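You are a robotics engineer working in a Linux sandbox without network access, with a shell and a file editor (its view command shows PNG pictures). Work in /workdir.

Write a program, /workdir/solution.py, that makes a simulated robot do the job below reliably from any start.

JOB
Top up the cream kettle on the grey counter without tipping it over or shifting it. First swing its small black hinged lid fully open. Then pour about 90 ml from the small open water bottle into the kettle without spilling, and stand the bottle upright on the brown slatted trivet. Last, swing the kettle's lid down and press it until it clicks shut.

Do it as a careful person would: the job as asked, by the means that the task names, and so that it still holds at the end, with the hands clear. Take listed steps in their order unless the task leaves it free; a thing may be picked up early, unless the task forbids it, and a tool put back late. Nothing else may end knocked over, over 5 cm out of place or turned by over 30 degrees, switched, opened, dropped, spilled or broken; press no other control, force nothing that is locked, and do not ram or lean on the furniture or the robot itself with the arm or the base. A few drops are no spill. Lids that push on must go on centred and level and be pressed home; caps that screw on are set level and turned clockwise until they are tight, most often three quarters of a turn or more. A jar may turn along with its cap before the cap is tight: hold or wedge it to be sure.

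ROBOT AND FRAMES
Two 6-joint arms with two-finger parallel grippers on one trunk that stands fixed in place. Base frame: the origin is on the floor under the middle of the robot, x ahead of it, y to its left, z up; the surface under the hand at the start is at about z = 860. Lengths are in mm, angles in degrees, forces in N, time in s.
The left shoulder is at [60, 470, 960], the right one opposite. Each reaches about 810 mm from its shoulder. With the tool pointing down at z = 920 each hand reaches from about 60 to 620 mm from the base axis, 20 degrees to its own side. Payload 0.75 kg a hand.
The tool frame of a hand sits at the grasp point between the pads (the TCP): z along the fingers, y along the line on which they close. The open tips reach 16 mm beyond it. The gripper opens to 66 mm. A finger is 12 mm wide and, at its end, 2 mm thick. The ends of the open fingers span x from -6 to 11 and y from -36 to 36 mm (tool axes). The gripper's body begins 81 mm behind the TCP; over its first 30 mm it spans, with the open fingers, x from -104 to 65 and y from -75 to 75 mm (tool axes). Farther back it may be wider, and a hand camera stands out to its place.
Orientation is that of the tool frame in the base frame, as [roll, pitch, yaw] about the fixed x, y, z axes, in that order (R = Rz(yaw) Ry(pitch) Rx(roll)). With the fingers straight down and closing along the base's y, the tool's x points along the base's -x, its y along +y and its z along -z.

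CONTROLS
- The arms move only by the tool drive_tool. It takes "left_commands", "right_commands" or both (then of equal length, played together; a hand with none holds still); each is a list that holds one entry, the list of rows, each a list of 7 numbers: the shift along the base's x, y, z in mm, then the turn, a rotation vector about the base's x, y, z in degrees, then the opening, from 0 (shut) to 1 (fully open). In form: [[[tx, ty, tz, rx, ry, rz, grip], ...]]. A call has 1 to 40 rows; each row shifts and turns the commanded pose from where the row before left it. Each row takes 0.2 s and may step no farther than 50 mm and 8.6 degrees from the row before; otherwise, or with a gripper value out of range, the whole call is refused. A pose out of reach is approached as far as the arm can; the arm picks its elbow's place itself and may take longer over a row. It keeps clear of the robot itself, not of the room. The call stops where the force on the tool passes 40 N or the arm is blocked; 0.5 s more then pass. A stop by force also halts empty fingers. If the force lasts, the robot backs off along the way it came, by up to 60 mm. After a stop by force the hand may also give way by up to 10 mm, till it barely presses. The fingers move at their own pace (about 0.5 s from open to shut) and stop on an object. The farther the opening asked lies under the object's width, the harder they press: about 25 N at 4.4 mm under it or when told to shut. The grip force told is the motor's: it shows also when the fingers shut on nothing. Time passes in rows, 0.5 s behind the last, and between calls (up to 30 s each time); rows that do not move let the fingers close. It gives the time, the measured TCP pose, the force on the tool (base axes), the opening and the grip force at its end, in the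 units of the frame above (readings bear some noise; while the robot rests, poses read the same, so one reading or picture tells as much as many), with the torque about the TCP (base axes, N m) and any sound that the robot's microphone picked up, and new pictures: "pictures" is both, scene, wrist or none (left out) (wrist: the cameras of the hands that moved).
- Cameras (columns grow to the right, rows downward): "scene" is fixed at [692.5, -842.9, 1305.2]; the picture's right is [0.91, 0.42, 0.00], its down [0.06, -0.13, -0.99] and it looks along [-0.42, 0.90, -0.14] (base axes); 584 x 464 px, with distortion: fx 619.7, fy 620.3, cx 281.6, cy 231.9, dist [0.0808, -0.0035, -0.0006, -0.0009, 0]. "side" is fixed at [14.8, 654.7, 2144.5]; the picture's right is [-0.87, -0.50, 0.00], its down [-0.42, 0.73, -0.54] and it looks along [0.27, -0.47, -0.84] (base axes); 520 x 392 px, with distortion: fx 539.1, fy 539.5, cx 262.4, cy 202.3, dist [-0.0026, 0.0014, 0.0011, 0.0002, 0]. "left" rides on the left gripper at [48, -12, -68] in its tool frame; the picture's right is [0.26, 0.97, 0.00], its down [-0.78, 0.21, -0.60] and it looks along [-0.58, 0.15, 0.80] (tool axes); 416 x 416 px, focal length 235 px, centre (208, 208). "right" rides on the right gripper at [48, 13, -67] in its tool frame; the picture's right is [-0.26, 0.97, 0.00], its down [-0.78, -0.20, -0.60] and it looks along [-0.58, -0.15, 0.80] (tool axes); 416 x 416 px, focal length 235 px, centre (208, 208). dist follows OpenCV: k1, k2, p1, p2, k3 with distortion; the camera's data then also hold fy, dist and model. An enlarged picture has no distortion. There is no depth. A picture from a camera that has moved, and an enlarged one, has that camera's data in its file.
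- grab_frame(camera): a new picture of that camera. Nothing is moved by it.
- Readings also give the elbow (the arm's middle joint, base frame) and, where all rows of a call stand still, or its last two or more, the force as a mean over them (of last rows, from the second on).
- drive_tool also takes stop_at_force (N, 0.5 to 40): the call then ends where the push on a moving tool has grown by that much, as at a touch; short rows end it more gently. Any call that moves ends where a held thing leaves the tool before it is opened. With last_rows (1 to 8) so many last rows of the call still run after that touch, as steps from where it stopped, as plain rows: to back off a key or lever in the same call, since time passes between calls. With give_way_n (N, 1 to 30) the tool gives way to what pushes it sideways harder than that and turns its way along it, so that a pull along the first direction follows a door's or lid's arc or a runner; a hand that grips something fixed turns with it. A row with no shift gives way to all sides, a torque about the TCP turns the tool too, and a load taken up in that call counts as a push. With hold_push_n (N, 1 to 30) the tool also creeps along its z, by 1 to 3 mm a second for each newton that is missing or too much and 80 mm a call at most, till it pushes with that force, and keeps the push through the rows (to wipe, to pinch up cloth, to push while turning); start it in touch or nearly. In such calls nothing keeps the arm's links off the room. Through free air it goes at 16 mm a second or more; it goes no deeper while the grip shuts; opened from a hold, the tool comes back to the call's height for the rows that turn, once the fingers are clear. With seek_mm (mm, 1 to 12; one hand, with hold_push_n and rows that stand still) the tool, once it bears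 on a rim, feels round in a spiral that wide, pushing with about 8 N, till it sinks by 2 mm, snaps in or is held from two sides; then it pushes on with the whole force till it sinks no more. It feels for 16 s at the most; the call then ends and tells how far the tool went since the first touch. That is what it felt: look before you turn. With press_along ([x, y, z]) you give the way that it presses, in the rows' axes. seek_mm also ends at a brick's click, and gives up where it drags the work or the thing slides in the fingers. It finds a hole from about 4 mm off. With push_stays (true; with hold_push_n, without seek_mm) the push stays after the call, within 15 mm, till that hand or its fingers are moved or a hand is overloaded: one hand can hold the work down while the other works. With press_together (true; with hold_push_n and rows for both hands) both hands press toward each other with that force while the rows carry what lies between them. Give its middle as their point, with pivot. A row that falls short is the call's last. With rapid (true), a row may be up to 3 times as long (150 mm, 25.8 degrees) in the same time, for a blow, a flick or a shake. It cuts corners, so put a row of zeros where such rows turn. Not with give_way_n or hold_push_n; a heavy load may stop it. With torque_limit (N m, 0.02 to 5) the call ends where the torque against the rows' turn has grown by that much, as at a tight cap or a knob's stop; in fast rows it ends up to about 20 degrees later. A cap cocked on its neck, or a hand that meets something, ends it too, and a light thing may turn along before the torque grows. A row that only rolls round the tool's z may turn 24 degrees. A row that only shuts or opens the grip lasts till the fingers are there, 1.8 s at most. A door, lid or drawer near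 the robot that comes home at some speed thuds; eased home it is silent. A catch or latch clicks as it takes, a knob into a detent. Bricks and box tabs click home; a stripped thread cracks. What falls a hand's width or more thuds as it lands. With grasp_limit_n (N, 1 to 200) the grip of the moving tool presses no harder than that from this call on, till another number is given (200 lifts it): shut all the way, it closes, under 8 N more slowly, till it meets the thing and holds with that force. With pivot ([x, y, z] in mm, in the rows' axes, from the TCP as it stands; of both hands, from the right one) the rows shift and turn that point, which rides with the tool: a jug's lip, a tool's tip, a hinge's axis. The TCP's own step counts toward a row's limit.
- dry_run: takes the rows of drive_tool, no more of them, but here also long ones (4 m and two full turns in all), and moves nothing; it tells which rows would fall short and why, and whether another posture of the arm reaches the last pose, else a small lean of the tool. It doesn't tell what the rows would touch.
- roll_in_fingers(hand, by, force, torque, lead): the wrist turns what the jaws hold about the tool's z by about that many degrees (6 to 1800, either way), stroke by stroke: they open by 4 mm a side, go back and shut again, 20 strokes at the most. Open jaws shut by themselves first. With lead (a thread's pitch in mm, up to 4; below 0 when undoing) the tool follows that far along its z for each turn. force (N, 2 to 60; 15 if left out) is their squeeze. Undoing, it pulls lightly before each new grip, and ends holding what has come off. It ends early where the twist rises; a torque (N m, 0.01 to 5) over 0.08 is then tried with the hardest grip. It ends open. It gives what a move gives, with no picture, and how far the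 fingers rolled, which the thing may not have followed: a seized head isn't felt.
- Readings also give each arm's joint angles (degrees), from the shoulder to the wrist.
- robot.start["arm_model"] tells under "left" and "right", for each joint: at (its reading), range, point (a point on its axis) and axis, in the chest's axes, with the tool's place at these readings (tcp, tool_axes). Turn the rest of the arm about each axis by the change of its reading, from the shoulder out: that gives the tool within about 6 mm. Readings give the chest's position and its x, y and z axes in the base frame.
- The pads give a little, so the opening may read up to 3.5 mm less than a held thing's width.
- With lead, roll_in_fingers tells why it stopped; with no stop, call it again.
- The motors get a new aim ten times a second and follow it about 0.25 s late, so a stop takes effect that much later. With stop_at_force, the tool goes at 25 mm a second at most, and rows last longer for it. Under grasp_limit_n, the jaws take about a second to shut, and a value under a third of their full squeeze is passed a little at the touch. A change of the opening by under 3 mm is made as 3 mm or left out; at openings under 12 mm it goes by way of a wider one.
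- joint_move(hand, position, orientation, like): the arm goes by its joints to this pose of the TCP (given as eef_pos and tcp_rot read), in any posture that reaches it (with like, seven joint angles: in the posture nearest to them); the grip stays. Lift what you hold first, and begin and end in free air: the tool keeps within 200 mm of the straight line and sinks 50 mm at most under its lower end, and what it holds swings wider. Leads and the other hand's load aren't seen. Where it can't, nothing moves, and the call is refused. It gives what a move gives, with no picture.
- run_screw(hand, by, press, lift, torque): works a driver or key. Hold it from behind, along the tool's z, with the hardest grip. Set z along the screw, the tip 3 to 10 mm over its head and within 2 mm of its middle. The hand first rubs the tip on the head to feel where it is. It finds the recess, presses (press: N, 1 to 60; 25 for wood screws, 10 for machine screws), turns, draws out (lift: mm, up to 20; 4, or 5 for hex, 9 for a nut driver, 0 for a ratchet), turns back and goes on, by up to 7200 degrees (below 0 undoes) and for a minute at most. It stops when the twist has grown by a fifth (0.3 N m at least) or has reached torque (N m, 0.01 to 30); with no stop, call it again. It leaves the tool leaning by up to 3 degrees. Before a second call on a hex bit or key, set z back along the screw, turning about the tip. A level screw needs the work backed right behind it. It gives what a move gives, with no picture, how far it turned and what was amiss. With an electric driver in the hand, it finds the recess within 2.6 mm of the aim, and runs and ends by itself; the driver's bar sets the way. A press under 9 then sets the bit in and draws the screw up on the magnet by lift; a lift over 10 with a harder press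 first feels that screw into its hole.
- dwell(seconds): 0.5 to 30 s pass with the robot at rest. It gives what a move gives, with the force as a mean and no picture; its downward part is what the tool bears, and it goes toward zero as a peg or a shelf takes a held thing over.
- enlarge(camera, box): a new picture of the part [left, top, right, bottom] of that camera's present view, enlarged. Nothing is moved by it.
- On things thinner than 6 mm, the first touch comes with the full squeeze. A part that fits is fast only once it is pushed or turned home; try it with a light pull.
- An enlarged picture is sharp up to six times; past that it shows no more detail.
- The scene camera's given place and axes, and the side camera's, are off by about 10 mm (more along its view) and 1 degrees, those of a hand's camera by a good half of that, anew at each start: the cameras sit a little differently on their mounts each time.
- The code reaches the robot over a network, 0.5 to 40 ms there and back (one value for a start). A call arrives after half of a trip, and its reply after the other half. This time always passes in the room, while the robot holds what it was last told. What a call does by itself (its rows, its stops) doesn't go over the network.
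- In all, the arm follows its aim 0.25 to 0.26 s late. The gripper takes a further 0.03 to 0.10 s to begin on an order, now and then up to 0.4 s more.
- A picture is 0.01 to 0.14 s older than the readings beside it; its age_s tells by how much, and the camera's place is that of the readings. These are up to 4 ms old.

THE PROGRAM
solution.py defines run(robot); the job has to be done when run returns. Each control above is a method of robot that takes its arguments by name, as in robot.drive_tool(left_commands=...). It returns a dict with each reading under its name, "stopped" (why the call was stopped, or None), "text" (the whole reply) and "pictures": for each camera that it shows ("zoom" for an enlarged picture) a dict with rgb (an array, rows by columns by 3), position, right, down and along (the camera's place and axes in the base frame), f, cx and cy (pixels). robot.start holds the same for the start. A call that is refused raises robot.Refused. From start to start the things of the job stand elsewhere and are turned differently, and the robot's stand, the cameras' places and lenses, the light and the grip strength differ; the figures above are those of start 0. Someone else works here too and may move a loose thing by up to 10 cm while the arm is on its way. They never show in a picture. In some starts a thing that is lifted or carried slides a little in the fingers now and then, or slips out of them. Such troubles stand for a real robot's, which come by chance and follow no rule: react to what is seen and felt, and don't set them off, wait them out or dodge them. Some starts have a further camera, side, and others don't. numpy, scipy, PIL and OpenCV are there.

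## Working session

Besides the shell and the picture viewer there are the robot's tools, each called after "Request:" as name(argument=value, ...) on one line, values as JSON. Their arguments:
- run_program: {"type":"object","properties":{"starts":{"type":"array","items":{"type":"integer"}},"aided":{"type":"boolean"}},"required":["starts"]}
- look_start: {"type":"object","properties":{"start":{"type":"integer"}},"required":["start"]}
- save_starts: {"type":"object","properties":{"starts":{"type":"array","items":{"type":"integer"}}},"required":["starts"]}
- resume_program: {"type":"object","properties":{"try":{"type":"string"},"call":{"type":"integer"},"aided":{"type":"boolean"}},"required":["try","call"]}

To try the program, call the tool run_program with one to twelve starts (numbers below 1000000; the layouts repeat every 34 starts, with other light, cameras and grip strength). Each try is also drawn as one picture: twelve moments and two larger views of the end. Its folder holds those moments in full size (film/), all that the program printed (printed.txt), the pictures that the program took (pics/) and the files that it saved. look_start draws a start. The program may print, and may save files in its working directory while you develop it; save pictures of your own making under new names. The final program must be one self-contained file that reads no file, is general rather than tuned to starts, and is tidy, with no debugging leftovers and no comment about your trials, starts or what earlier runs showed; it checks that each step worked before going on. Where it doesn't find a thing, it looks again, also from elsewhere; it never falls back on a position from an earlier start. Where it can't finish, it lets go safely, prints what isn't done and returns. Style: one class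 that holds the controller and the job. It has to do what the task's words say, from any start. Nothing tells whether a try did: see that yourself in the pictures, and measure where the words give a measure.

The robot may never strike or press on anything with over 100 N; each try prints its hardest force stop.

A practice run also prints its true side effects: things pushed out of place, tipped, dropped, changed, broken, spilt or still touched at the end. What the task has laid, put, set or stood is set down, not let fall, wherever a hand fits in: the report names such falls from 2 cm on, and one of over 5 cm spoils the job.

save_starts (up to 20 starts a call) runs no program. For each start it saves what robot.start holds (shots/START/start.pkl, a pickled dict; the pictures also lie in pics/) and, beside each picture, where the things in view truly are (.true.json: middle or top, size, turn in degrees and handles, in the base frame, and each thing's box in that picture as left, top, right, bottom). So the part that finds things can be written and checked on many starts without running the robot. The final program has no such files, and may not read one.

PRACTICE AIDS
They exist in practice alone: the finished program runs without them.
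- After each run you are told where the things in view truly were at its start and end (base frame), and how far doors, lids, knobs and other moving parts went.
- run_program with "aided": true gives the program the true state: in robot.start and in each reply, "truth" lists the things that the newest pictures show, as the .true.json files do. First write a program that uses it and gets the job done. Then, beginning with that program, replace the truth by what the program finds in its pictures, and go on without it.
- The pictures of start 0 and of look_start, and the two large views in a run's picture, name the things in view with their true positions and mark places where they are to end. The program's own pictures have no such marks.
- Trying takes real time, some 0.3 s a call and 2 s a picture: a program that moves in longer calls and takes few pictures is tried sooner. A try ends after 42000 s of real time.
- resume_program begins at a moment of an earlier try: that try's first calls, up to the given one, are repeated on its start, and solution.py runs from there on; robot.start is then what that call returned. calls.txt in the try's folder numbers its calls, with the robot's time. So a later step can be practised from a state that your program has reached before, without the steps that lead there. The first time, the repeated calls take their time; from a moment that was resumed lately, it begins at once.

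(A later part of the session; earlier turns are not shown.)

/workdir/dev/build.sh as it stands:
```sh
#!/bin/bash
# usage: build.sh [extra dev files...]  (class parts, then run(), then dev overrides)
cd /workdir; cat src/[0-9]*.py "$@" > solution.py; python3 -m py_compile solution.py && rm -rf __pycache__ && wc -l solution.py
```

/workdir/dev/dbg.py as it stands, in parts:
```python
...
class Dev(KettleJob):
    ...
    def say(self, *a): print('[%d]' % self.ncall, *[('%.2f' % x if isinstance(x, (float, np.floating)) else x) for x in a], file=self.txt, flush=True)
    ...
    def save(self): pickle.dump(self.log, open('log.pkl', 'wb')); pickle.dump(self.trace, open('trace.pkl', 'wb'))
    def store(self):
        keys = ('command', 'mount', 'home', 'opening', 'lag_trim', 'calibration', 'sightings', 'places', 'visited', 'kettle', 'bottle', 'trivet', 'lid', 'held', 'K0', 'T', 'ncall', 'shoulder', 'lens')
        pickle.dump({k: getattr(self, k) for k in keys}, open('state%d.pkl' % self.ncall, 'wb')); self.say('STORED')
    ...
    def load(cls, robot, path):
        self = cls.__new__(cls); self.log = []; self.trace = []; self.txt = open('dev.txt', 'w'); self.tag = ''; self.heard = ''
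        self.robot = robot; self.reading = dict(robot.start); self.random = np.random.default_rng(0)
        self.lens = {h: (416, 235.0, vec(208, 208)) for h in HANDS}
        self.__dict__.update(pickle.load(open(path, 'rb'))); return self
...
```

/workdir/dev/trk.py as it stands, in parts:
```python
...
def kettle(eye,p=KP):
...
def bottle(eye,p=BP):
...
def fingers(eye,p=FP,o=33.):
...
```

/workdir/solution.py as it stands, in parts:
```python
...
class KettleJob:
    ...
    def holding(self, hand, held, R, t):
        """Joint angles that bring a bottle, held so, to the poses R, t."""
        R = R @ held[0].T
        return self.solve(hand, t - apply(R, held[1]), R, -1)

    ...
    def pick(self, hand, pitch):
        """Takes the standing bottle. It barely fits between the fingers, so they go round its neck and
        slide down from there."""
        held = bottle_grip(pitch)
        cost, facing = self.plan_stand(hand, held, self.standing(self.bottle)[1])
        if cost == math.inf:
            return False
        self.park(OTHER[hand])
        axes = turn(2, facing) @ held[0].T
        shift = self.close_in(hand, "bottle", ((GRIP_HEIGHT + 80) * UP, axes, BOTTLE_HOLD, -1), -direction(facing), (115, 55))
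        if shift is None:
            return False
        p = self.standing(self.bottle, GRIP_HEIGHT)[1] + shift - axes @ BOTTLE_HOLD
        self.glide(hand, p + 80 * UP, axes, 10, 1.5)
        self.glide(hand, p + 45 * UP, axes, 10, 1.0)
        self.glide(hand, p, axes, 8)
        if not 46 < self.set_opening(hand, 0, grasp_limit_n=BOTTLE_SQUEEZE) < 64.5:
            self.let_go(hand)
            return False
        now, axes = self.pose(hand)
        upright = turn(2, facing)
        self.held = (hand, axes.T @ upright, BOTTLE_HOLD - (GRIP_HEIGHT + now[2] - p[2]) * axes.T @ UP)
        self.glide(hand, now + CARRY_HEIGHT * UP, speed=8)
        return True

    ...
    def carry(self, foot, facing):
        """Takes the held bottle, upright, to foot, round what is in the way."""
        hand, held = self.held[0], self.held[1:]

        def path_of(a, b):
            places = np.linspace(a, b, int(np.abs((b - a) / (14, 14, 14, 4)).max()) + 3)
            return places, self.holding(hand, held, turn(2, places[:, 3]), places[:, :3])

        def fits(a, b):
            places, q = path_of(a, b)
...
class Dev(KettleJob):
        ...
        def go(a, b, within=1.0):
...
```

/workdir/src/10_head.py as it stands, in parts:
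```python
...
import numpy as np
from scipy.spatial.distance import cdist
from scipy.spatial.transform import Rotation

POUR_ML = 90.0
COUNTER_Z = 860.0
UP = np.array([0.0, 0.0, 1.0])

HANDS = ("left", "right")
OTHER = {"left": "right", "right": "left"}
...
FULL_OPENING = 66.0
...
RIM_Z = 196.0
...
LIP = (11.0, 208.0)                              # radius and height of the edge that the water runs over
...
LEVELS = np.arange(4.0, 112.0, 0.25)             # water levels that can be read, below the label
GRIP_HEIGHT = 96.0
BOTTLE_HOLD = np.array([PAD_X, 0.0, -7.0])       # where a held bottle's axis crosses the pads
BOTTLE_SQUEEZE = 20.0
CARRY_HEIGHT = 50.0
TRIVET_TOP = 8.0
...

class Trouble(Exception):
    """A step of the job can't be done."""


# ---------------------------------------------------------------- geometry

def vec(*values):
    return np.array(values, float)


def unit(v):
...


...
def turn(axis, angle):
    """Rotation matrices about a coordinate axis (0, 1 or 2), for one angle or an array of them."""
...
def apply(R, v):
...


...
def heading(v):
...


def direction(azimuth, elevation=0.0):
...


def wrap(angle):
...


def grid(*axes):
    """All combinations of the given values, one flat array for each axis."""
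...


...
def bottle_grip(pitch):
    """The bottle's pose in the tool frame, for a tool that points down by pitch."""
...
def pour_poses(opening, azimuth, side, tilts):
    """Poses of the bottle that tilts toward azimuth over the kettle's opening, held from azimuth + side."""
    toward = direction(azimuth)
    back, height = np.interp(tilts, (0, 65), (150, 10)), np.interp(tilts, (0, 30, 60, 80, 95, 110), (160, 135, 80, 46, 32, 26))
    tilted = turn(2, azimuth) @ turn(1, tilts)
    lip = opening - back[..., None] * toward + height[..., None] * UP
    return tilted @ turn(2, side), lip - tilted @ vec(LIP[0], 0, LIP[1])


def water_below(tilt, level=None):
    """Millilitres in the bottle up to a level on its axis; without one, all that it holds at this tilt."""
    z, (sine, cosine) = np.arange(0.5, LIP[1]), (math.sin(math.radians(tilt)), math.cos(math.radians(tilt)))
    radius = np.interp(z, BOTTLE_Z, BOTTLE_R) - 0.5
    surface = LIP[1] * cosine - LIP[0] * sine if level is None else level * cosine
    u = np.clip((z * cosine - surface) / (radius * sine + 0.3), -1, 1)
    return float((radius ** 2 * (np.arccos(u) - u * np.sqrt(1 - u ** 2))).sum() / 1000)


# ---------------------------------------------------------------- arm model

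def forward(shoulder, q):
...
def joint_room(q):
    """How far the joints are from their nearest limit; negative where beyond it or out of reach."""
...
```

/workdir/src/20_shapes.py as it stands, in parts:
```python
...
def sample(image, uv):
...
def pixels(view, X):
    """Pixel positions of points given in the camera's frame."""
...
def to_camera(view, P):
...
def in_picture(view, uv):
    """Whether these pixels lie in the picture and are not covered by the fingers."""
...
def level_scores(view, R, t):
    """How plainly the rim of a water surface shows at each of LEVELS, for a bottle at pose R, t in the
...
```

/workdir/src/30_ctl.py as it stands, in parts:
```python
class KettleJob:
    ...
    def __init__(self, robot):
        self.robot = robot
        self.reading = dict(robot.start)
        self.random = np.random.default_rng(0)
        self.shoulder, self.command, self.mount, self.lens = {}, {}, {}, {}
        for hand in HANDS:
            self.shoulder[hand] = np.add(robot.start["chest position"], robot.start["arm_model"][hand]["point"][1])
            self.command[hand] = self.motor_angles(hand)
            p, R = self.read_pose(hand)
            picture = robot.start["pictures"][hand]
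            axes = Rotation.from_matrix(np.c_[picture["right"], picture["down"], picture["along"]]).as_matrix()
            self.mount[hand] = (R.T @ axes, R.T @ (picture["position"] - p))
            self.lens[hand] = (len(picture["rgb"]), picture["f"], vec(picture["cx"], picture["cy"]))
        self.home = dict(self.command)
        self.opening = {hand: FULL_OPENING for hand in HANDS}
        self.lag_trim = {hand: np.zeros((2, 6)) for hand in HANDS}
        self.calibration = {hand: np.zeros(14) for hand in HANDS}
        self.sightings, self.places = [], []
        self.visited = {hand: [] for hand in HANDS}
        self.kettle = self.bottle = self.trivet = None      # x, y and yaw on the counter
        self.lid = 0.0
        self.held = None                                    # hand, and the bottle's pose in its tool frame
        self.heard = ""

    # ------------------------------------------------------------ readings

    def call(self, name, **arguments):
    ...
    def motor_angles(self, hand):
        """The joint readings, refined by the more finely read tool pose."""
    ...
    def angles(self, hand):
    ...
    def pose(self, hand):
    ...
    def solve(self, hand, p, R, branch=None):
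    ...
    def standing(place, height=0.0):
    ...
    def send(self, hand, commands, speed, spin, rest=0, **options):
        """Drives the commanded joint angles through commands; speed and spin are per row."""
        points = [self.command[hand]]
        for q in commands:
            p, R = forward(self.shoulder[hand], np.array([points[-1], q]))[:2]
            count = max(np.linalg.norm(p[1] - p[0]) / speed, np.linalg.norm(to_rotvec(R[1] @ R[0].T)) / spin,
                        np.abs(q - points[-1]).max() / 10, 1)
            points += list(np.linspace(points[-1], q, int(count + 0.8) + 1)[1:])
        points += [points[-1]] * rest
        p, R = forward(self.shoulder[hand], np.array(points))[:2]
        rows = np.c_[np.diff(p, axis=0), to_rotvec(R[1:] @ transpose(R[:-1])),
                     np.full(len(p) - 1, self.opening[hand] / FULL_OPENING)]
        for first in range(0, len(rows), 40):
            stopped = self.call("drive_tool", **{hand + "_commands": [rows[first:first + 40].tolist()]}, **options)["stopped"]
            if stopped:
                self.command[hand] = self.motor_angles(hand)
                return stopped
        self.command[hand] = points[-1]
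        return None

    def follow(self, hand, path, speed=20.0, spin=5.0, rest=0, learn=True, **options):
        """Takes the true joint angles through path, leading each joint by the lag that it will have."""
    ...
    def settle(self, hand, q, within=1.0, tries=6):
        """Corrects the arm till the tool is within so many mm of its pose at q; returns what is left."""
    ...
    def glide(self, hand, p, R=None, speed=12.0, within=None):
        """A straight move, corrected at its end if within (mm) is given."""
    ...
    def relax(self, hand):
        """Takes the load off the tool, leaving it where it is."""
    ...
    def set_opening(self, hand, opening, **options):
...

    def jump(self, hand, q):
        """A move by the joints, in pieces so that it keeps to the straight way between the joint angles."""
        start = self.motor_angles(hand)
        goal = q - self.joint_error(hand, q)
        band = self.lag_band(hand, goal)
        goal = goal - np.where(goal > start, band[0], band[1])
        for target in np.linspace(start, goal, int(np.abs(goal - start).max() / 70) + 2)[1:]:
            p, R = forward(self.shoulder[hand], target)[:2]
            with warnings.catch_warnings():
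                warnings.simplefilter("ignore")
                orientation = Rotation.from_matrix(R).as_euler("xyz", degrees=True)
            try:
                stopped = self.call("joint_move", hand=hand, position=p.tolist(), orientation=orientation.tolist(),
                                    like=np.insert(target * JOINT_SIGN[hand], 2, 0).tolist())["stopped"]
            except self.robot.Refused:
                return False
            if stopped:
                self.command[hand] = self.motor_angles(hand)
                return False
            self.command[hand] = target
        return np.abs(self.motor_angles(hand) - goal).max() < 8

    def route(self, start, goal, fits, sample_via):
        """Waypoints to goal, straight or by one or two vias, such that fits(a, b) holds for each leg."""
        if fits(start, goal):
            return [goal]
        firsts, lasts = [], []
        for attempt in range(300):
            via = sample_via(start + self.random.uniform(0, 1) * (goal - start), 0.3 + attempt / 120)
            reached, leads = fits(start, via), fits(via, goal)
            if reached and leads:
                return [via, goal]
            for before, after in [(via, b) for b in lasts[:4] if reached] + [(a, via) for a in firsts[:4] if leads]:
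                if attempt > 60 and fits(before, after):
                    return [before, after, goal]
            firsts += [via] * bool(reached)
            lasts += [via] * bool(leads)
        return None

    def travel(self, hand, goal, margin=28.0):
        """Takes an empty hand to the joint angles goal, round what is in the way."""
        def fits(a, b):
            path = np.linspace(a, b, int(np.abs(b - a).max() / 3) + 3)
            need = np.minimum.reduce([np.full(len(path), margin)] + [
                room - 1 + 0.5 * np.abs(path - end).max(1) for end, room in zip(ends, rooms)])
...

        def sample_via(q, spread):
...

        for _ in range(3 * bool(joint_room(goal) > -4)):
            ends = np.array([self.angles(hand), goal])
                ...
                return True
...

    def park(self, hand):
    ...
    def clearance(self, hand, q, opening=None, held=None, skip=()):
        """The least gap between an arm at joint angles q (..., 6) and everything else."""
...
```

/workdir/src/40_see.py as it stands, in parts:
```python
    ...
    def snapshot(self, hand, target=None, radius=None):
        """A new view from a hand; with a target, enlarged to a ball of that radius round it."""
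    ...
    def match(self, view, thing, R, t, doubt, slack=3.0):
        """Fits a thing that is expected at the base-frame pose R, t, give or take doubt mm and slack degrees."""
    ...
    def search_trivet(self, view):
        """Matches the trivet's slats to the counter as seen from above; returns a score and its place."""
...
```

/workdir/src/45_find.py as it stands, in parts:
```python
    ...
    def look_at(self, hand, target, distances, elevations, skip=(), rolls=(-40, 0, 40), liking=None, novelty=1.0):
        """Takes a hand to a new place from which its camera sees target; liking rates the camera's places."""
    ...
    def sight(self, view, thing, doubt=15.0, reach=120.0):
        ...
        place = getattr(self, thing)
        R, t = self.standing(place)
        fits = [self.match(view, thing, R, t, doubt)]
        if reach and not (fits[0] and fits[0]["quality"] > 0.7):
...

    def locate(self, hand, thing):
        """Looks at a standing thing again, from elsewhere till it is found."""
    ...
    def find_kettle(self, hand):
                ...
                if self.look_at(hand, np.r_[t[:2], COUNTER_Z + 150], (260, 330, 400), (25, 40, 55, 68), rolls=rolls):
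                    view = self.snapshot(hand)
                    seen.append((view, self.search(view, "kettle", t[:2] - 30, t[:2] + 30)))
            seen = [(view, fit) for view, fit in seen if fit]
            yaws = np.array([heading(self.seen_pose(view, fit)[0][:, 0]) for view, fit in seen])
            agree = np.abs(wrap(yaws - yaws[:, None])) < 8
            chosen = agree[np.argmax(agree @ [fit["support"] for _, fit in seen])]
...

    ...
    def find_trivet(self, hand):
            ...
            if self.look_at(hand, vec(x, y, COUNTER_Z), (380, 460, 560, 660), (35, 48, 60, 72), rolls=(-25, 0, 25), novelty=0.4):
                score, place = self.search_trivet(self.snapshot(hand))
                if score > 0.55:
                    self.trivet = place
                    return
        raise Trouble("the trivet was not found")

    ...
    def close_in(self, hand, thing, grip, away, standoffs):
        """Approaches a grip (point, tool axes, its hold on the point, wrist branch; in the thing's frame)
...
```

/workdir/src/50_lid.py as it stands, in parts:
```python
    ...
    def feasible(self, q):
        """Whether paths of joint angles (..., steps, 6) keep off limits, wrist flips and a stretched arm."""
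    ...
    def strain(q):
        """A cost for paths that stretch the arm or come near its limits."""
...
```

```bash
cd /workdir; python3 - <<'E'
p='src/10_head.py'; s=open(p).read()
s=s.replace("np.interp(tilts, (0, 65), (150, 10))","np.interp(tilts, (0, 65), (150, 14))")
s=s.replace('''class Trouble(Exception):
    """A step of the job can't be done."""
''','''class Trouble(Exception):
    """A step of the job can't be done."""


class Slipped(Exception):
    """The bottle has left the fingers."""
''')
s=s.replace('''# ---------------------------------------------------------------- arm model''','''def tilt_leaving(volume):
    """The tilt at which just so many millilitres stay in the bottle."""
    tilts = np.arange(112, 50, -0.5)
    return float(np.interp(volume, [water_below(tilt) for tilt in tilts], tilts))


# ---------------------------------------------------------------- arm model''')
s=s.replace("    return float((radius ** 2 * (np.arccos(u) - u * np.sqrt(1 - u ** 2))).sum() / 1000)\n\n\n\ndef","    return float((radius ** 2 * (np.arccos(u) - u * np.sqrt(1 - u ** 2))).sum() / 1000)\n\n\ndef")
open(p,'w').write(s)
p='src/30_ctl.py'; s=open(p).read()
s=s.replace('''        self.heard = ""

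''','''        self.water = []                                     # millilitres in the bottle, at each measuring
        self.poured = False
        self.heard = ""

''',1)
s=s.replace('''            if stopped:
                self.command[hand] = self.motor_angles(hand)
                return stopped
        self.command[hand] = points[-1]
        return None
''','''            if stopped:
                break
        self.command[hand] = self.motor_angles(hand) if stopped else points[-1]
        if self.held and self.reading[self.held[0] + "_opening"] < 20:
            raise Slipped
        return stopped
''')
open(p,'w').write(s)
E
cat > src/60_bottle.py <<'E'

    # ------------------------------------------------------------ handling the bottle

    def holding(self, hand, held, R, t):
        """Joint angles that bring a bottle, held so, to the poses R, t."""
        R = R @ held[0].T
        return self.solve(hand, t - apply(R, held[1]), R, -1)

    def bottle_pose(self):
        if not self.held:
            return self.standing(self.bottle, self.bottle_base())
        hand, R, t = self.held
        p, axes = self.pose(hand)
        return axes @ R, axes @ t + p

    def bottle_base(self):
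        """How far over the counter the standing bottle's foot is."""
        return TRIVET_TOP * (self.trivet is not None and np.linalg.norm((self.bottle - self.trivet)[:2]) < 70)

    def plan_stand(self, hand, held, foot, picking):
        """Cost and heading of the best way for a hand to hold a bottle that stands at foot."""
        headings = heading(foot - self.shoulder[hand]) + np.arange(-110, 111, 5.0)
        R = turn(2, headings)[:, None]
        way = np.array([(0, 0, 0), (0, 0, 40), (0, 0, 80)] + ([(-55, 0, 80), (-115, 0, 80)] if picking else [(0, 0, 135)]))
        q = self.holding(hand, held, R, foot + apply(R, way))
        good = self.feasible(q)
        if not good.any():
            return math.inf, None
        q, headings = q[good], headings[good]
        gap = self.clearance(hand, q, FULL_OPENING, skip=("bottle", "arm", "load")).min(1)
        cost = np.where(gap > 12, self.strain(q) + 0.1 * np.abs(q[:, 0, 3]) + np.maximum(25 - gap, 0), math.inf)
        return cost.min(), headings[cost.argmin()]

    def pick(self, hand, pitch):
        """Takes the standing bottle. It barely fits between the fingers, so they go round its neck and
        slide down from there."""
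        held, base = bottle_grip(pitch), self.bottle_base()
        facing = self.plan_stand(hand, held, self.bottle_pose()[1], True)[1]
        self.park(OTHER[hand])
        upright = turn(2, facing)
        axes = upright @ held[0].T
        shift = self.close_in(hand, "bottle", ((GRIP_HEIGHT + 80) * UP, axes, BOTTLE_HOLD, -1), -direction(facing), (115, 55))
        if shift is None:
            return False
        p = self.standing(self.bottle, base + GRIP_HEIGHT)[1] + shift - axes @ BOTTLE_HOLD
        self.glide(hand, p + 80 * UP, axes, 10, 1.5)
        self.glide(hand, p + 45 * UP, axes, 10, 1.0)
        self.glide(hand, p, axes, 8)
        if not 46 < self.set_opening(hand, 0, grasp_limit_n=BOTTLE_SQUEEZE) < 63:
            self.let_go(hand)
            return False
        now, axes = self.pose(hand)
        self.held = (hand, axes.T @ upright, BOTTLE_HOLD - (GRIP_HEIGHT + now[2] - p[2]) * axes.T @ UP)
        self.glide(hand, now + CARRY_HEIGHT * UP, speed=8)
        return True

    def let_go(self, hand):
        """Opens the fingers round the standing bottle and leaves it upward."""
        self.held = None
        self.relax(hand)
        self.set_opening(hand, FULL_OPENING, grasp_limit_n=200)
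        p, R = self.pose(hand)
        self.glide(hand, np.r_[p[:2], COUNTER_Z + LIP[1] + 35], R, 10)

    def carry(self, foot, facing):
        """Takes the held bottle, upright, to foot, round what is in the way."""
        hand, held = self.held[0], self.held[1:]

        def path_of(a, b):
            places = np.linspace(a, b, int(np.abs((b - a) / (14, 14, 14, 4)).max()) + 3)
            return places, self.holding(hand, held, turn(2, places[:, 3]), places[:, :3])

        def fits(a, b):
            places, q = path_of(a, b)
            if not (joint_room(q).min() > -2 and np.abs(q[:, 4]).min() > 6 and np.abs(np.diff(q, axis=0)).max() < 25):
                return False
            need = np.minimum.reduce([np.full(len(q), 25.0)] + [
                room - 2 + 0.2 * np.abs(places - end).max(1) for end, room in zip(ends, rooms)])
            return (self.clearance(hand, q, FULL_OPENING, skip=("bottle",)) > need).all()

        def sample_via(place, spread):
            via = place + spread * self.random.normal(size=4) * vec(70, 70, 0, 30)
            return via + vec(0, 0, 40 * spread * self.random.exponential(), 0)

        self.park(OTHER[hand])
        radial = heading(foot - self.shoulder[hand])
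        for _ in range(3):
            R, t = self.bottle_pose()
            ends = np.array([np.r_[t, radial + wrap(heading(R[:, 0]) - radial)], np.r_[foot, radial + wrap(facing - radial)]])
            rooms = self.clearance(hand, self.holding(hand, held, turn(2, ends[:, 3]), ends[:, :3]), FULL_OPENING, skip=("bottle",))
            waypoints = self.route(*ends, fits, sample_via)
            if waypoints and not any(self.follow(hand, path_of(a, b)[1], 18, 4) for a, b in zip([ends[0]] + waypoints, waypoints)):
                return
        raise Trouble("the bottle can't be carried to where it is needed")

    def put(self, foot):
        """Lowers the held bottle at foot till what is under it takes it over, and lets go."""
        hand, held = self.held[0], self.held[1:]
        facing = self.plan_stand(hand, held, foot, False)[1]
        if facing is None:
            raise Trouble("the bottle can't be stood where it should go")
        self.carry(foot + CARRY_HEIGHT * UP, facing)
        R = turn(2, facing)
        path = self.holding(hand, held, R, foot + np.linspace(CARRY_HEIGHT, 20, 5)[:, None] * UP)
        self.follow(hand, path, 10)
        self.settle(hand, path[-1], 2.0, 3)
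        for height in np.arange(16, -25, -3.0):
            q = self.holding(hand, held, R, foot + height * UP)
            if self.follow(hand, q, 3, learn=False) or self.bottle_pose()[1][2] - foot[2] > height + 6:
                break
        self.bottle = np.r_[self.bottle_pose()[1][:2], 0]
        self.let_go(hand)

    # ------------------------------------------------------------ pouring

    def measure_water(self, hand):
        """Reads the water's level in the upright bottle from three or more sides, with a free hand."""
        low = LEVELS > (0 if not self.water else np.interp(self.water[-1] - 130, *self.level_table))
        high = LEVELS < (999 if not self.water else np.interp(self.water[-1] + 9, *self.level_table))
        profiles = []
        for attempt in range(9):
            R, t = self.bottle_pose()
            ahead = R[:, 0] * bool(self.held)
            if not self.look_at(hand, t + 45 * UP, (250, 320, 400, 500), (14, 22, 30)[attempt % 3] + vec(-3, 3), ("bottle",),
                                novelty=0.6, liking=lambda eye: 25 * unit(eye - t) @ ahead - 0.04 * np.linalg.norm(eye - t, axis=1)):
                continue
            view = self.snapshot(hand, t + 104 * UP, 135)
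            fit = self.match(view, "bottle", R, t, 22)
            if fit:
                profiles.append(level_scores(view, fit["R"], fit["t"]) * low * high)
                level = agreed_level(profiles)
                if level is not None:
                    self.water.append(water_below(0, level))
                    return
        raise Trouble("the water's level can't be made out")

    def kettle_opening(self, offset):
        R, t = self.standing(self.kettle)
        return R @ vec(offset, 0, RIM_Z) + t

    def plan_pour(self, hand, held):
        """Cost of the best way to pour with a hand, and that way: the lip's offset toward the kettle's
        handle, the azimuth and the side."""
        offset, azimuth, side = grid((-12, -3, 6), self.kettle[2] + np.arange(-120, 121, 10), (-100, -90, -78, -66, 66, 78, 90, 100))
        opening = np.array([self.kettle_opening(x) for x in offset])
        tilts = vec(0, 15, 30, 45, 58, 70, 80, 90, 100)
        q = self.holding(hand, held, *pour_poses(opening[:, None], azimuth[:, None], side[:, None], tilts))
        good = np.flatnonzero(self.feasible(q))
        if not len(good):
            return math.inf, None
        gap = self.clearance(hand, q[good], FULL_OPENING, held, skip=("bottle", "arm")).min(1)
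        cost = np.where(gap > 8, self.strain(q[good]) + 2 * np.maximum(18 - gap, 0) + (
            0.3 * np.abs(np.abs(side) - 90) + 0.06 * np.abs(wrap(azimuth - self.kettle[2])) + 0.2 * np.abs(offset + 3)
            + 0.05 * np.abs(q[:, -1, 3]))[good], math.inf)
        best = good[cost.argmin()]
        return cost.min(), (offset[best], azimuth[best], side[best])

    def tip(self, way, start, end, spin=4.0):
        """Tilts the held bottle along its way over the kettle; returns the last joint angles."""
        hand, tilts = self.held[0], np.linspace(start, end, int(abs(end - start) / 3) + 2)[1:]
        path = self.holding(hand, self.held[1:], *pour_poses(self.kettle_opening(way[0]), *way[1:], tilts))
        if joint_room(path).min() < -4.5 or self.follow(hand, path, 12, spin):
            raise Trouble("the arm was held up over the kettle")
        return path[-1]

    def tilt(self):
        return math.degrees(math.acos(self.bottle_pose()[0][2, 2]))
E
cat >> src/20_shapes.py <<'E'


def agreed_level(profiles):
    """The water level that the views' scores agree on, or None while it isn't plain."""
    if len(profiles) < 3:
        return None
    profiles = np.array(profiles)
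    total = maximum_filter1d(profiles, 7, axis=1).mean(0)
    near = np.abs(LEVELS - LEVELS[total.argmax()]) < 2.6
    heights, peaks = profiles[:, near].max(1), LEVELS[near][profiles[:, near].argmax(1)]
    rival = total[np.abs(LEVELS - LEVELS[total.argmax()]) > 4].max()
    if (heights > 0.3).sum() < 2 or total.max() < rival + 0.36 / len(profiles):
        return None
    return float(np.average(peaks, weights=np.maximum(heights, 0) ** 2))
E
sed -i 's/^from scipy.spatial.distance import cdist/from scipy.ndimage import maximum_filter1d\nfrom scipy.spatial.distance import cdist/' src/10_head.py
python3 - <<'E'
p='/workdir/src/60_bottle.py'; s=open(p).read()
s=s.replace('''        low = LEVELS > (0 if not self.water else np.interp(self.water[-1] - 130, *self.level_table))
        high = LEVELS < (999 if not self.water else np.interp(self.water[-1] + 9, *self.level_table))
''','''        volumes = np.array([water_below(0, level) for level in LEVELS])
        possible = volumes < min(self.water, default=999) + 9
''').replace("* low * high","* possible")
open(p,'w').write(s)
E
cat > dev/x6.py <<'E'
def run(robot):
    d = Dev.load(robot, '/workdir/runs/020_start90/state247.pkl'); d.water = [140]
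    try:
        c, way = d.plan_pour('left', d.held[1:]); d.say(c, way)
        R, t = pour_poses(d.kettle_opening(way[0]), way[1], way[2], np.array([0.0]))
        d.carry(t[0], way[1] + way[2])
        d.tag = 'held'; d.measure_water('right'); d.say(d.water)
        for tilt, wait in ((92, 5), (92, 20), (93.5, 8), (95, 8), (96.5, 8)):
            d.park('right'); d.tip(way, 0, 80); q = d.tip(way, 80, tilt - 1, 1.0)
            for k in range(8):
                left = tilt - d.tilt()
                if left < 0.15: break
                d.send('left', [d.command['left'] + d.holding('left', d.held[1:], *pour_poses(d.kettle_opening(way[0]), way[1], way[2], vec(tilt, tilt - 0.7 * left))).T @ vec(1, -1)], 20, 5)
            a = d.tilt(); d.call('dwell', seconds=wait); d.say('tilt', tilt, k, a, d.tilt(), d.bottle_pose()[0] @ vec(0, 0, 208) + d.bottle_pose()[1] - d.kettle_opening(0))
            d.tip(way, tilt, 0)
            d.tag = 'held%g' % tilt; d.measure_water('right'); d.say(d.water[-1], 'model', water_below(a))
    except Exception: d.say(traceback.format_exc()[-700:])
    finally: d.save()
E
python3 - <<'E'
p='/workdir/dev/dbg.py'; s=open(p).read()
s=s.replace("'shoulder', 'lens')","'shoulder', 'lens', 'water', 'poured')").replace("self.tag = ''; self.heard = ''\n","self.tag = ''; self.heard = ''; self.water = []; self.poured = False\n")
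s+='''
_agreed = agreed_level
def agreed_level(profiles):
    r = _agreed(profiles); p = profiles[-1]
    DEV[0].say('  level view %.2f (%.2f)' % (LEVELS[p.argmax()], p.max()), '' if r is None else '-> %.2f' % r); return r
DEV = []
_load = Dev.load.__func__; _init = Dev.__init__
def load(cls, *a): DEV[:] = [_load(cls, *a)]; return DEV[0]
def init(self, robot): DEV[:] = [self]; _init(self, robot)
Dev.load = classmethod(load); Dev.__init__ = init
'''
open(p,'w').write(s)
E
dev/build.sh dev/dbg.py dev/x6.py
```

```text
1692 solution.py
```

Request:
resume_program(try="020_start90", call=247, aided=true)

```text
start 90: the program ran to its end; ended at 584 s after 157 calls; force stops 0; side effects: water small is still touched; picture: runs/021_start90/film.png
truly, at the start (base frame, mm): kettle lid middle [435.0, -45.0, 1059.0], turned to -0.0 degrees (shut 0.0, open 82.0); small water bottle middle [364.0, 156.0, 964.0], turned 170.0 degrees; kettle middle [435.0, -73.0, 958.0], turned -89.0 degrees; metal trivet middle [308.0, 282.0, 864.0], turned 178.0 degrees; paper cup middle [360.0, 650.0, 890.0], turned 0.0 degrees; coffee cup middle [526.0, -510.0, 888.0], turned -110.0 degrees; coffee pot middle [489.0, -672.0, 918.0], turned -110.0 degrees; bottle cap middle [500.0, 785.0, 1159.0], turned -10.0 degrees; plastic beaker middle [500.0, 785.0, 1145.0], turned 5.0 degrees; bottle cap middle [550.0, 380.0, 867.0], turned 0.0 degrees; right hot plate heat dial middle [603.0, -565.0, 903.0], turned to 210.0 degrees (shut 210.0, open 0.0); tall water bottle middle [500.0, 785.0, 1006.0], turned -10.0 degrees; left hot plate heat dial middle [603.0, -335.0, 903.0], turned to 210.0 degrees (shut 210.0, open 0.0)
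truly, at the end (base frame, mm): kettle lid middle [434.0, -93.0, 1116.0], turned to 81.9 degrees (shut 0.0, open 82.0); small water bottle middle [534.0, 88.0, 1118.0], turned -154.0 degrees; kettle middle [433.0, -71.0, 958.0], turned -88.0 degrees; metal trivet middle [308.0, 282.0, 864.0], turned 178.0 degrees; tea tin lid middle [775.0, 100.0, 979.0], turned -90.0 degrees; standing mirror middle [746.0, 273.0, 1084.0], turned -92.0 degrees; tea tin middle [775.0, 100.0, 921.0], turned -90.0 degrees; kettle switch middle [338.0, -99.0, 882.0], turned to 0.0 degrees (shut 0.0, open 14.0); left hot plate heat dial middle [603.0, -335.0, 903.0], turned to 210.0 degrees (shut 210.0, open 0.0); kettle base middle [766.0, -96.0, 871.0], turned 60.0 degrees; bottle cap middle [550.0, 380.0, 867.0], turned 0.0 degrees
truly, parts that move: kettle lid turns from 0 (shut) to 82 (open) degrees: -0 at the start, -0 to 81.9 on the way, 81.9 at the end; right hot plate heat dial turns from 210 (shut) to 0 (open) degrees: 210 at the start, 210 to 210 on the way, 210 at the end; left hot plate heat dial turns from 210 (shut) to 0 (open) degrees: 210 at the start, 210 to 210 on the way, 210 at the end; kettle switch turns from 0 (shut) to 14 (open) degrees: 0 at the start, 0 to 0 on the way, 0 at the end; near wall cupboard door turns from 0 (shut) to 100 (open) degrees: 0 at the start, 0 to 0 on the way, 0 at the end
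```

```bash
cd /workdir; cat runs/021_start90/dev.txt | cut -c1-200
```

```text
[247] 2.93 (np.float64(-3.0), np.float64(-129.7105010031164), np.float64(90.0))
[250] carry None F [3.3, -0.8, 7.7] T [0.36, 0.32, -0.04] op 53.8 gf 17.9
[254]   level view 41.00 (0.49) 
[256]   level view 41.50 (0.80) 
[260]   level view 42.00 (0.65) -> 41.57
[260] [140, 120.33098727358605]
[266] tilt 92 2 91.87 91.87 [ 6.5 12.2 53.2]
[278]   level view 39.50 (0.74) 
[281] REFUSED joint_move it found no way there; nothing moved
[282] REFUSED joint_move it found no way there; nothing moved
[283] REFUSED joint_move it found no way there; nothing moved
[283] travel FAILED
[284] REFUSED joint_move it found no way there; nothing moved
[285] REFUSED joint_move it found no way there; nothing moved
[286] REFUSED joint_move it found no way there; nothing moved
[286] travel FAILED
[295]   level view 38.75 (0.85) 
[297]   level view 37.75 (0.56) -> 38.81
[297] 112.59 model 91.32
[306] tilt 92 2 92.26 92.17 [ 6.5 12.8 56.7]
[310]   level view 33.50 (0.38) 
[312]   level view 34.00 (1.00) 
[314]   level view 34.25 (0.41) -> 33.98
[314] 97.97 model 84.10
[322] tilt 93.50 3 93.44 93.57 [ 6.7 11.6 49.7]
[332]   level view 27.00 (0.80) 
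[343]   level view 29.50 (0.76) 
[351]   level view 27.25 (0.44) -> 26.94
[351] 77.52 model 63.35
[357] tilt 95 1 94.87 94.79 [ 7.2 12.8 49.7]
[365]   level view 22.00 (0.78) 
[371]   level view 21.75 (0.79) 
[377]   level view 22.00 (0.83) -> 21.92
[377] 62.90 model 41.53
[384] tilt 96.50 2 96.36 96.57 [ 5.1 10.8 49.3]
[392]   level view 14.75 (0.85) 
[398]   level view 15.25 (0.84) 
[404]   level view 15.00 (0.86) -> 15.00
[404] 42.45 model 24.90
```

```bash
cd /workdir; python3 - <<'E'
p='src/10_head.py'; s=open(p).read()
a=s.index('def tilt_leaving'); b=s.index('# ---------------------------------------------------------------- arm model')
s=s[:a]+'''def pouring_tilt(volume, amount):
    """The tilt at which this amount of the volume runs out in POUR_TIME. The flow goes with the square
    of what the bottle holds beyond its brim."""
    excess = (amount + math.sqrt(amount ** 2 + 4 * amount / (FLOW * POUR_TIME))) / 2
    tilts = np.arange(MAX_TILT, 55, -0.5)
    return float(np.interp(volume - excess, [water_below(tilt) for tilt in tilts], tilts))


'''+s[b:]
s=s.replace("POUR_ML = 90.0\n","POUR_ML = 90.0\nPOUR_TIME = 12.0                                 # seconds for each helping\nFLOW = 0.0025                                    # ml a second, for each squared ml beyond the brim\nMAX_TILT = 103.0\n")
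s=s.replace("CARRY_HEIGHT = 50.0","GRIP_PITCHES = (0, 8, 18)\nCARRY_HEIGHT = 45.0")
open(p,'w').write(s)

p='src/30_ctl.py'; s=open(p).read()
s=s.replace('''    def jump(self, hand, q):
        """A move by the joints, in pieces so that it keeps to the straight way between the joint angles."""''','''    def jump(self, hand, q, piece):
        """A move by the joints, in pieces so that it keeps to the straight way between the joint angles."""''')
s=s.replace("int(np.abs(goal - start).max() / 70) + 2","int(np.abs(goal - start).max() / piece) + 2")
s=s.replace('''    def route(self, start, goal, fits, sample_via):
        """Waypoints to goal, straight or by one or two vias, such that fits(a, b) holds for each leg."""
        if fits(start, goal):''','''    def route(self, start, goal, fits, sample_via, straight=True):
        """Waypoints to goal, straight or by one or two vias, such that fits(a, b) holds for each leg."""
        if straight and fits(start, goal):''')
s=s.replace('''        for _ in range(3 * bool(joint_room(goal) > -4)):''','''        for attempt in range(4 * bool(joint_room(goal) > -4)):''')
s=s.replace('''self.route(*ends, fits, sample_via)
            if waypoints and all(self.jump(hand, q) for q in waypoints):''','''self.route(*ends, fits, sample_via, attempt < 2)
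            if waypoints and all(self.jump(hand, q, 25 if attempt else 70) for q in waypoints):''')
s=s.replace("        self.poured = False\n","        self.overview = None                                # the latest view of the counter\n")
open(p,'w').write(s)

p='src/45_find.py'; s=open(p).read()
s=s.replace('''                score, place = self.search_trivet(self.snapshot(hand))
                if score > 0.55:
                    self.trivet = place
''','''                view = self.snapshot(hand)
                score, place = self.search_trivet(view)
                if score > 0.55:
                    self.trivet, self.overview = place, self.overview or view
''')
s=s.replace('''        R, t = self.standing(place)
        fits = [self.match''','''        R, t = self.standing(place) if thing == "kettle" else self.bottle_pose()
        fits = [self.match''')
open(p,'w').write(s)

p='src/60_bottle.py'; s=open(p).read()
a=s.index('    def kettle_opening')
s=s[:a]+'''    def missing(self):
        return POUR_ML - self.water[0] + self.water[-1]

    def plan_pour(self, hand, held):
        """Cost of the best way to pour with a hand, and that way: the aim in the kettle's opening, the
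        azimuth and the side."""
        R, t = self.standing(self.kettle)
        offset, azimuth, side = grid((-12, -3, 6), self.kettle[2] + np.arange(-120, 121, 10), (-100, -90, -78, -66, 66, 78, 90, 100))
        aim = t + RIM_Z * UP + offset[:, None] * R[:, 0]
        tilts = vec(0, 15, 30, 45, 58, 70, 80, 90, 100)
        q = self.holding(hand, held, *pour_poses(aim[:, None], azimuth[:, None], side[:, None], tilts))
        good = np.flatnonzero(self.feasible(q))
        if not len(good):
            return math.inf, None
        gap = self.clearance(hand, q[good], FULL_OPENING, held, skip=("bottle", "arm")).min(1)
        cost = np.where(gap > 8, 2 * self.strain(q[good]) + 2 * np.maximum(18 - gap, 0) + (
            0.3 * np.abs(np.abs(side) - 90) + 0.06 * np.abs(wrap(azimuth - self.kettle[2])) + 0.2 * np.abs(offset + 3)
            + 0.05 * np.abs(q[:, -1, 3]))[good], math.inf)
        best = good[cost.argmin()]
        return cost.min(), (aim[best], azimuth[best], side[best])

    def tilt(self):
        return math.degrees(math.acos(min(self.bottle_pose()[0][2, 2], 1.0)))

    def tip(self, way, end, spin=4.0):
        """Tilts the held bottle along its way over the kettle; returns whether it got there."""
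        hand, start = self.held[0], self.tilt()
        tilts = np.linspace(start, end, int(abs(end - start) / 3) + 2)[1:]
        path = self.holding(hand, self.held[1:], *pour_poses(*way, tilts))
        return joint_room(path).min() > -4.5 and not self.follow(hand, path, 12, spin)

    def pour_helping(self, way, tilt):
        """Tilts the bottle, lets the water run and rights it; returns the tilt that it had."""
        hand = self.held[0]
        reached = None
        if self.tip(way, tilt - 9) and self.tip(way, tilt - 1, 1.5):
            for _ in range(5):
                left = tilt - self.tilt()
                if left < 0.15:
                    break
                q = self.holding(hand, self.held[1:], *pour_poses(*way, vec(tilt - 0.7 * left, tilt)))
                self.send(hand, [self.command[hand] + q[1] - q[0]], 20, 5)
            reached = self.tilt()
            self.call("dwell", seconds=POUR_TIME - 2)
        if not any(self.tip(way, 0.0) for _ in range(3)):
            raise Trouble("the arm was held up over the kettle")
        return reached

    def pour(self):
        """Pours in helpings. The level in the bottle tells what each has given, and corrects the next."""
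        hand, watcher = self.held[0], OTHER[self.held[0]]
        tilt_error, share = 0.0, 0.55
        for _ in range(8):
            missing = self.missing()
            if missing < POUR_TOLERANCE:
                return
            way = self.plan_pour(hand, self.held[1:])[1]
            if way is None:
                return
            self.carry(pour_poses(*way, vec(0))[1][0], way[1] + way[2])
            planned = self.kettle
            self.locate(watcher, "kettle")
            self.park(watcher)
            if np.linalg.norm(self.kettle - planned) > 8:
                continue
            tilt = min(pouring_tilt(self.water[-1], share * missing) + tilt_error, MAX_TILT)
            reached = self.pour_helping(way, tilt)
            self.measure_water(watcher)
            amount = max(missing - self.missing(), 0.0)
            if reached is not None:
                tilt_error = reached - pouring_tilt(self.water[-2], amount)
                share = 0.97 if amount > 12 else max(share, 0.7)

    # ------------------------------------------------------------ the bottle's way from hand to hand

    def free_spots(self):
        """Places on the counter between the things, and a cost for what the overview shows at each."""
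        things = np.array([self.kettle, self.bottle, self.trivet])
        x, y = grid(np.arange((things[:, 0] - (40, 0, 40)).min(), things[:, 0].max(), 35), np.arange(-140, 141, 35))
        spots = np.c_[x, y, np.full(len(x), COUNTER_Z)]
        spots = spots[(cdist(spots[:, :2], things[::2, :2]) > (190, 165)).all(1)]
        steps = np.arange(-50, 51, 5)
        uv = pixels(self.overview, to_camera(self.overview, spots[:, None] + np.stack(grid(steps, steps, [0]), -1)))
        grey = np.log(self.overview["images"][0] + 10)
        contrast = np.abs(cv2.GaussianBlur(grey, (0, 0), 1.5) - cv2.GaussianBlur(grey, (0, 0), 6))
        clutter = np.where(in_picture(self.overview, uv), sample(contrast, uv), 0.1).max(1)
        return spots, 150 * np.minimum(clutter, 0.2)

    def plan_leg(self, failed):
        """The next grip on the bottle (hand and pitch), whether to pour with it, and where to stand it.
        Where no one hand does it all, the bottle changes hands on the counter."""
        grips = [(hand, bottle_grip(pitch)) for hand, pitch in product(HANDS, GRIP_PITCHES)]
        spots, clutter = self.free_spots()
        places = np.vstack([self.bottle_pose()[1], spots, self.standing(self.trivet, TRIVET_TOP)[1]])
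        take, stand = (np.array([[self.plan_stand(*grip, foot, picking)[0] for foot in places] for grip in grips])
                       for picking in (True, False))
        take += 25 + 30 * np.bincount(failed, minlength=len(grips))[:, None]
        stand[:, 1:-1] += clutter
        to_finish = np.r_[(take + stand[:, -1:]).min(0)[:-1], 0]
        costs = [take[:, :1] + stand + to_finish]
        if self.missing() >= POUR_TOLERANCE:
            pour = np.array([self.plan_pour(*grip)[0] for grip in grips])[:, None]
            to_pour = np.r_[(take + pour + (stand + to_finish).min(1, keepdims=True)).min(0)[:-1], math.inf]
            costs = [take[:, :1] + stand + to_pour, costs[0] + pour]
        pours, grip, place = np.unravel_index(np.argmin(costs), np.shape(costs))
        if np.min(costs) == math.inf:
            raise Trouble("no hand can do it with the bottle where it stands")
        return grip, pours, None if place == len(places) - 1 else places[place]

    def put_on_trivet(self):
        hand = self.held[0]
        for _ in range(3):
            planned = self.trivet
            self.hover(self.standing(planned, TRIVET_TOP)[1])
            self.find_trivet(OTHER[hand])
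            if np.linalg.norm((self.trivet - planned)[:2]) < 20:
                break
        self.put(self.standing(planned, TRIVET_TOP)[1])

    def top_up(self):
        self.locate("left", "bottle")
        self.measure_water("left")
        failed = []
        for _ in range(9):
            grip, pours, spot = self.plan_leg(failed)
            hand = HANDS[grip // len(GRIP_PITCHES)]
            try:
                if not self.pick(hand, GRIP_PITCHES[grip % len(GRIP_PITCHES)]):
                    failed.append(grip)
                else:
                    if pours:
                        self.pour()
                    if spot is None and self.missing() < POUR_TOLERANCE:
                        self.put_on_trivet()
                    else:
                        self.put(self.standing(self.bottle)[1] if spot is None else spot)
            except Slipped:
                self.bottle = np.r_[self.bottle_pose()[1][:2], 0]
                self.let_go(hand)
            self.locate(hand, "bottle")
            self.find_trivet(hand)
            if self.missing() < POUR_TOLERANCE and np.linalg.norm((self.bottle - self.trivet)[:2]) < 30:
                return self.park(hand)
        raise Trouble("the bottle could not be handled")
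'''
s=s.replace('''    def put(self, foot):
        """Lowers the held bottle at foot till what is under it takes it over, and lets go."""
        hand, held = self.held[0], self.held[1:]
        facing = self.plan_stand(hand, held, foot, False)[1]
        if facing is None:
            raise Trouble("the bottle can't be stood where it should go")
        self.carry(foot + CARRY_HEIGHT * UP, facing)
        R = turn(2, facing)
''','''    def hover(self, foot):
        """Brings the held bottle over foot, ready to be stood there; returns its heading."""
        facing = self.plan_stand(self.held[0], self.held[1:], foot, False)[1]
        if facing is None:
            raise Trouble("the bottle can't be stood where it should go")
        self.carry(foot + CARRY_HEIGHT * UP, facing)
        return facing

    def put(self, foot):
        """Lowers the held bottle at foot till what is under it takes it over, and lets go."""
        hand, held = self.held[0], self.held[1:]
        R = turn(2, self.hover(foot))
''')
s=s.replace("shift - axes @ BOTTLE_HOLD\n","shift - axes @ BOTTLE_HOLD\n").replace("held, base = bottle_grip(pitch), self.bottle_base()","held = bottle_grip(pitch)").replace("base + GRIP_HEIGHT","GRIP_HEIGHT")
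open(p,'w').write(s)
p='src/10_head.py'; s=open(p).read()
s=s.replace("POUR_TIME = 12.0 ","POUR_TOLERANCE = 5.0\nPOUR_TIME = 12.0 ")
open(p,'w').write(s)
E
grep -n "COUNTER_Z\|self.standing(self.bottle\|getattr(self, thing)" src/40_see.py src/45_find.py src/30_ctl.py
```

```text
src/40_see.py:92:            t = to_camera(view, vec(x, y, COUNTER_Z))
src/40_see.py:102:                    if fit and (axes @ fit["R"])[2, 2] > 0.975 and abs(self.seen_pose(view, fit)[1][2] - COUNTER_Z) < 20 + extra:
src/40_see.py:118:        P = np.stack(grid(xs, ys, [COUNTER_Z + TRIVET_TOP]), -1).reshape(len(xs), len(ys), 3)
src/40_see.py:148:        middle = apply(transpose(axes), np.c_[place[:, :2], np.full(len(place), COUNTER_Z)] + fit["middle"] - eye)
src/40_see.py:191:            if latest and getattr(self, thing) is not None:
src/45_find.py:36:        place = getattr(self, thing)
src/45_find.py:52:            if self.look_at(hand, self.standing(getattr(self, thing), 120)[1], (300, 380, 480), (25, 40, 55), (thing,)):
src/45_find.py:60:            if self.look_at(hand, vec(x, y, COUNTER_Z + 90), (420, 500), (42, 52, 62), rolls=(-15, 0, 15)):
src/45_find.py:71:                if self.look_at(hand, np.r_[t[:2], COUNTER_Z + 150], (260, 330, 400), (25, 40, 55, 68), rolls=rolls):
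src/45_find.py:88:        target = self.standing(getattr(self, thing), 140)[1]
src/45_find.py:102:                    again = self.match(second, "bottle", np.eye(3), np.r_[t[:2], COUNTER_Z], 25)
src/45_find.py:112:            if self.look_at(hand, vec(x, y, COUNTER_Z), (380, 460, 560, 660), (35, 48, 60, 72), rolls=(-25, 0, 25), novelty=0.4):
src/45_find.py:124:                self.look_at(hand, vec(420, 0.6 * self.shoulder[hand][1], COUNTER_Z), (420,), (50, 70))
src/45_find.py:139:        planned, shift = getattr(self, thing), 0.0
src/45_find.py:142:            R, t = self.standing(getattr(self, thing))
src/45_find.py:151:            change = getattr(self, thing) - planned
src/45_find.py:155:            R, t = self.standing(getattr(self, thing))
src/30_ctl.py:73:        return turn(2, place[2]), vec(place[0], place[1], COUNTER_Z + height)
src/30_ctl.py:271:            distance = np.minimum(distance, bottle_distance(P - self.standing(self.bottle)[1]))
```

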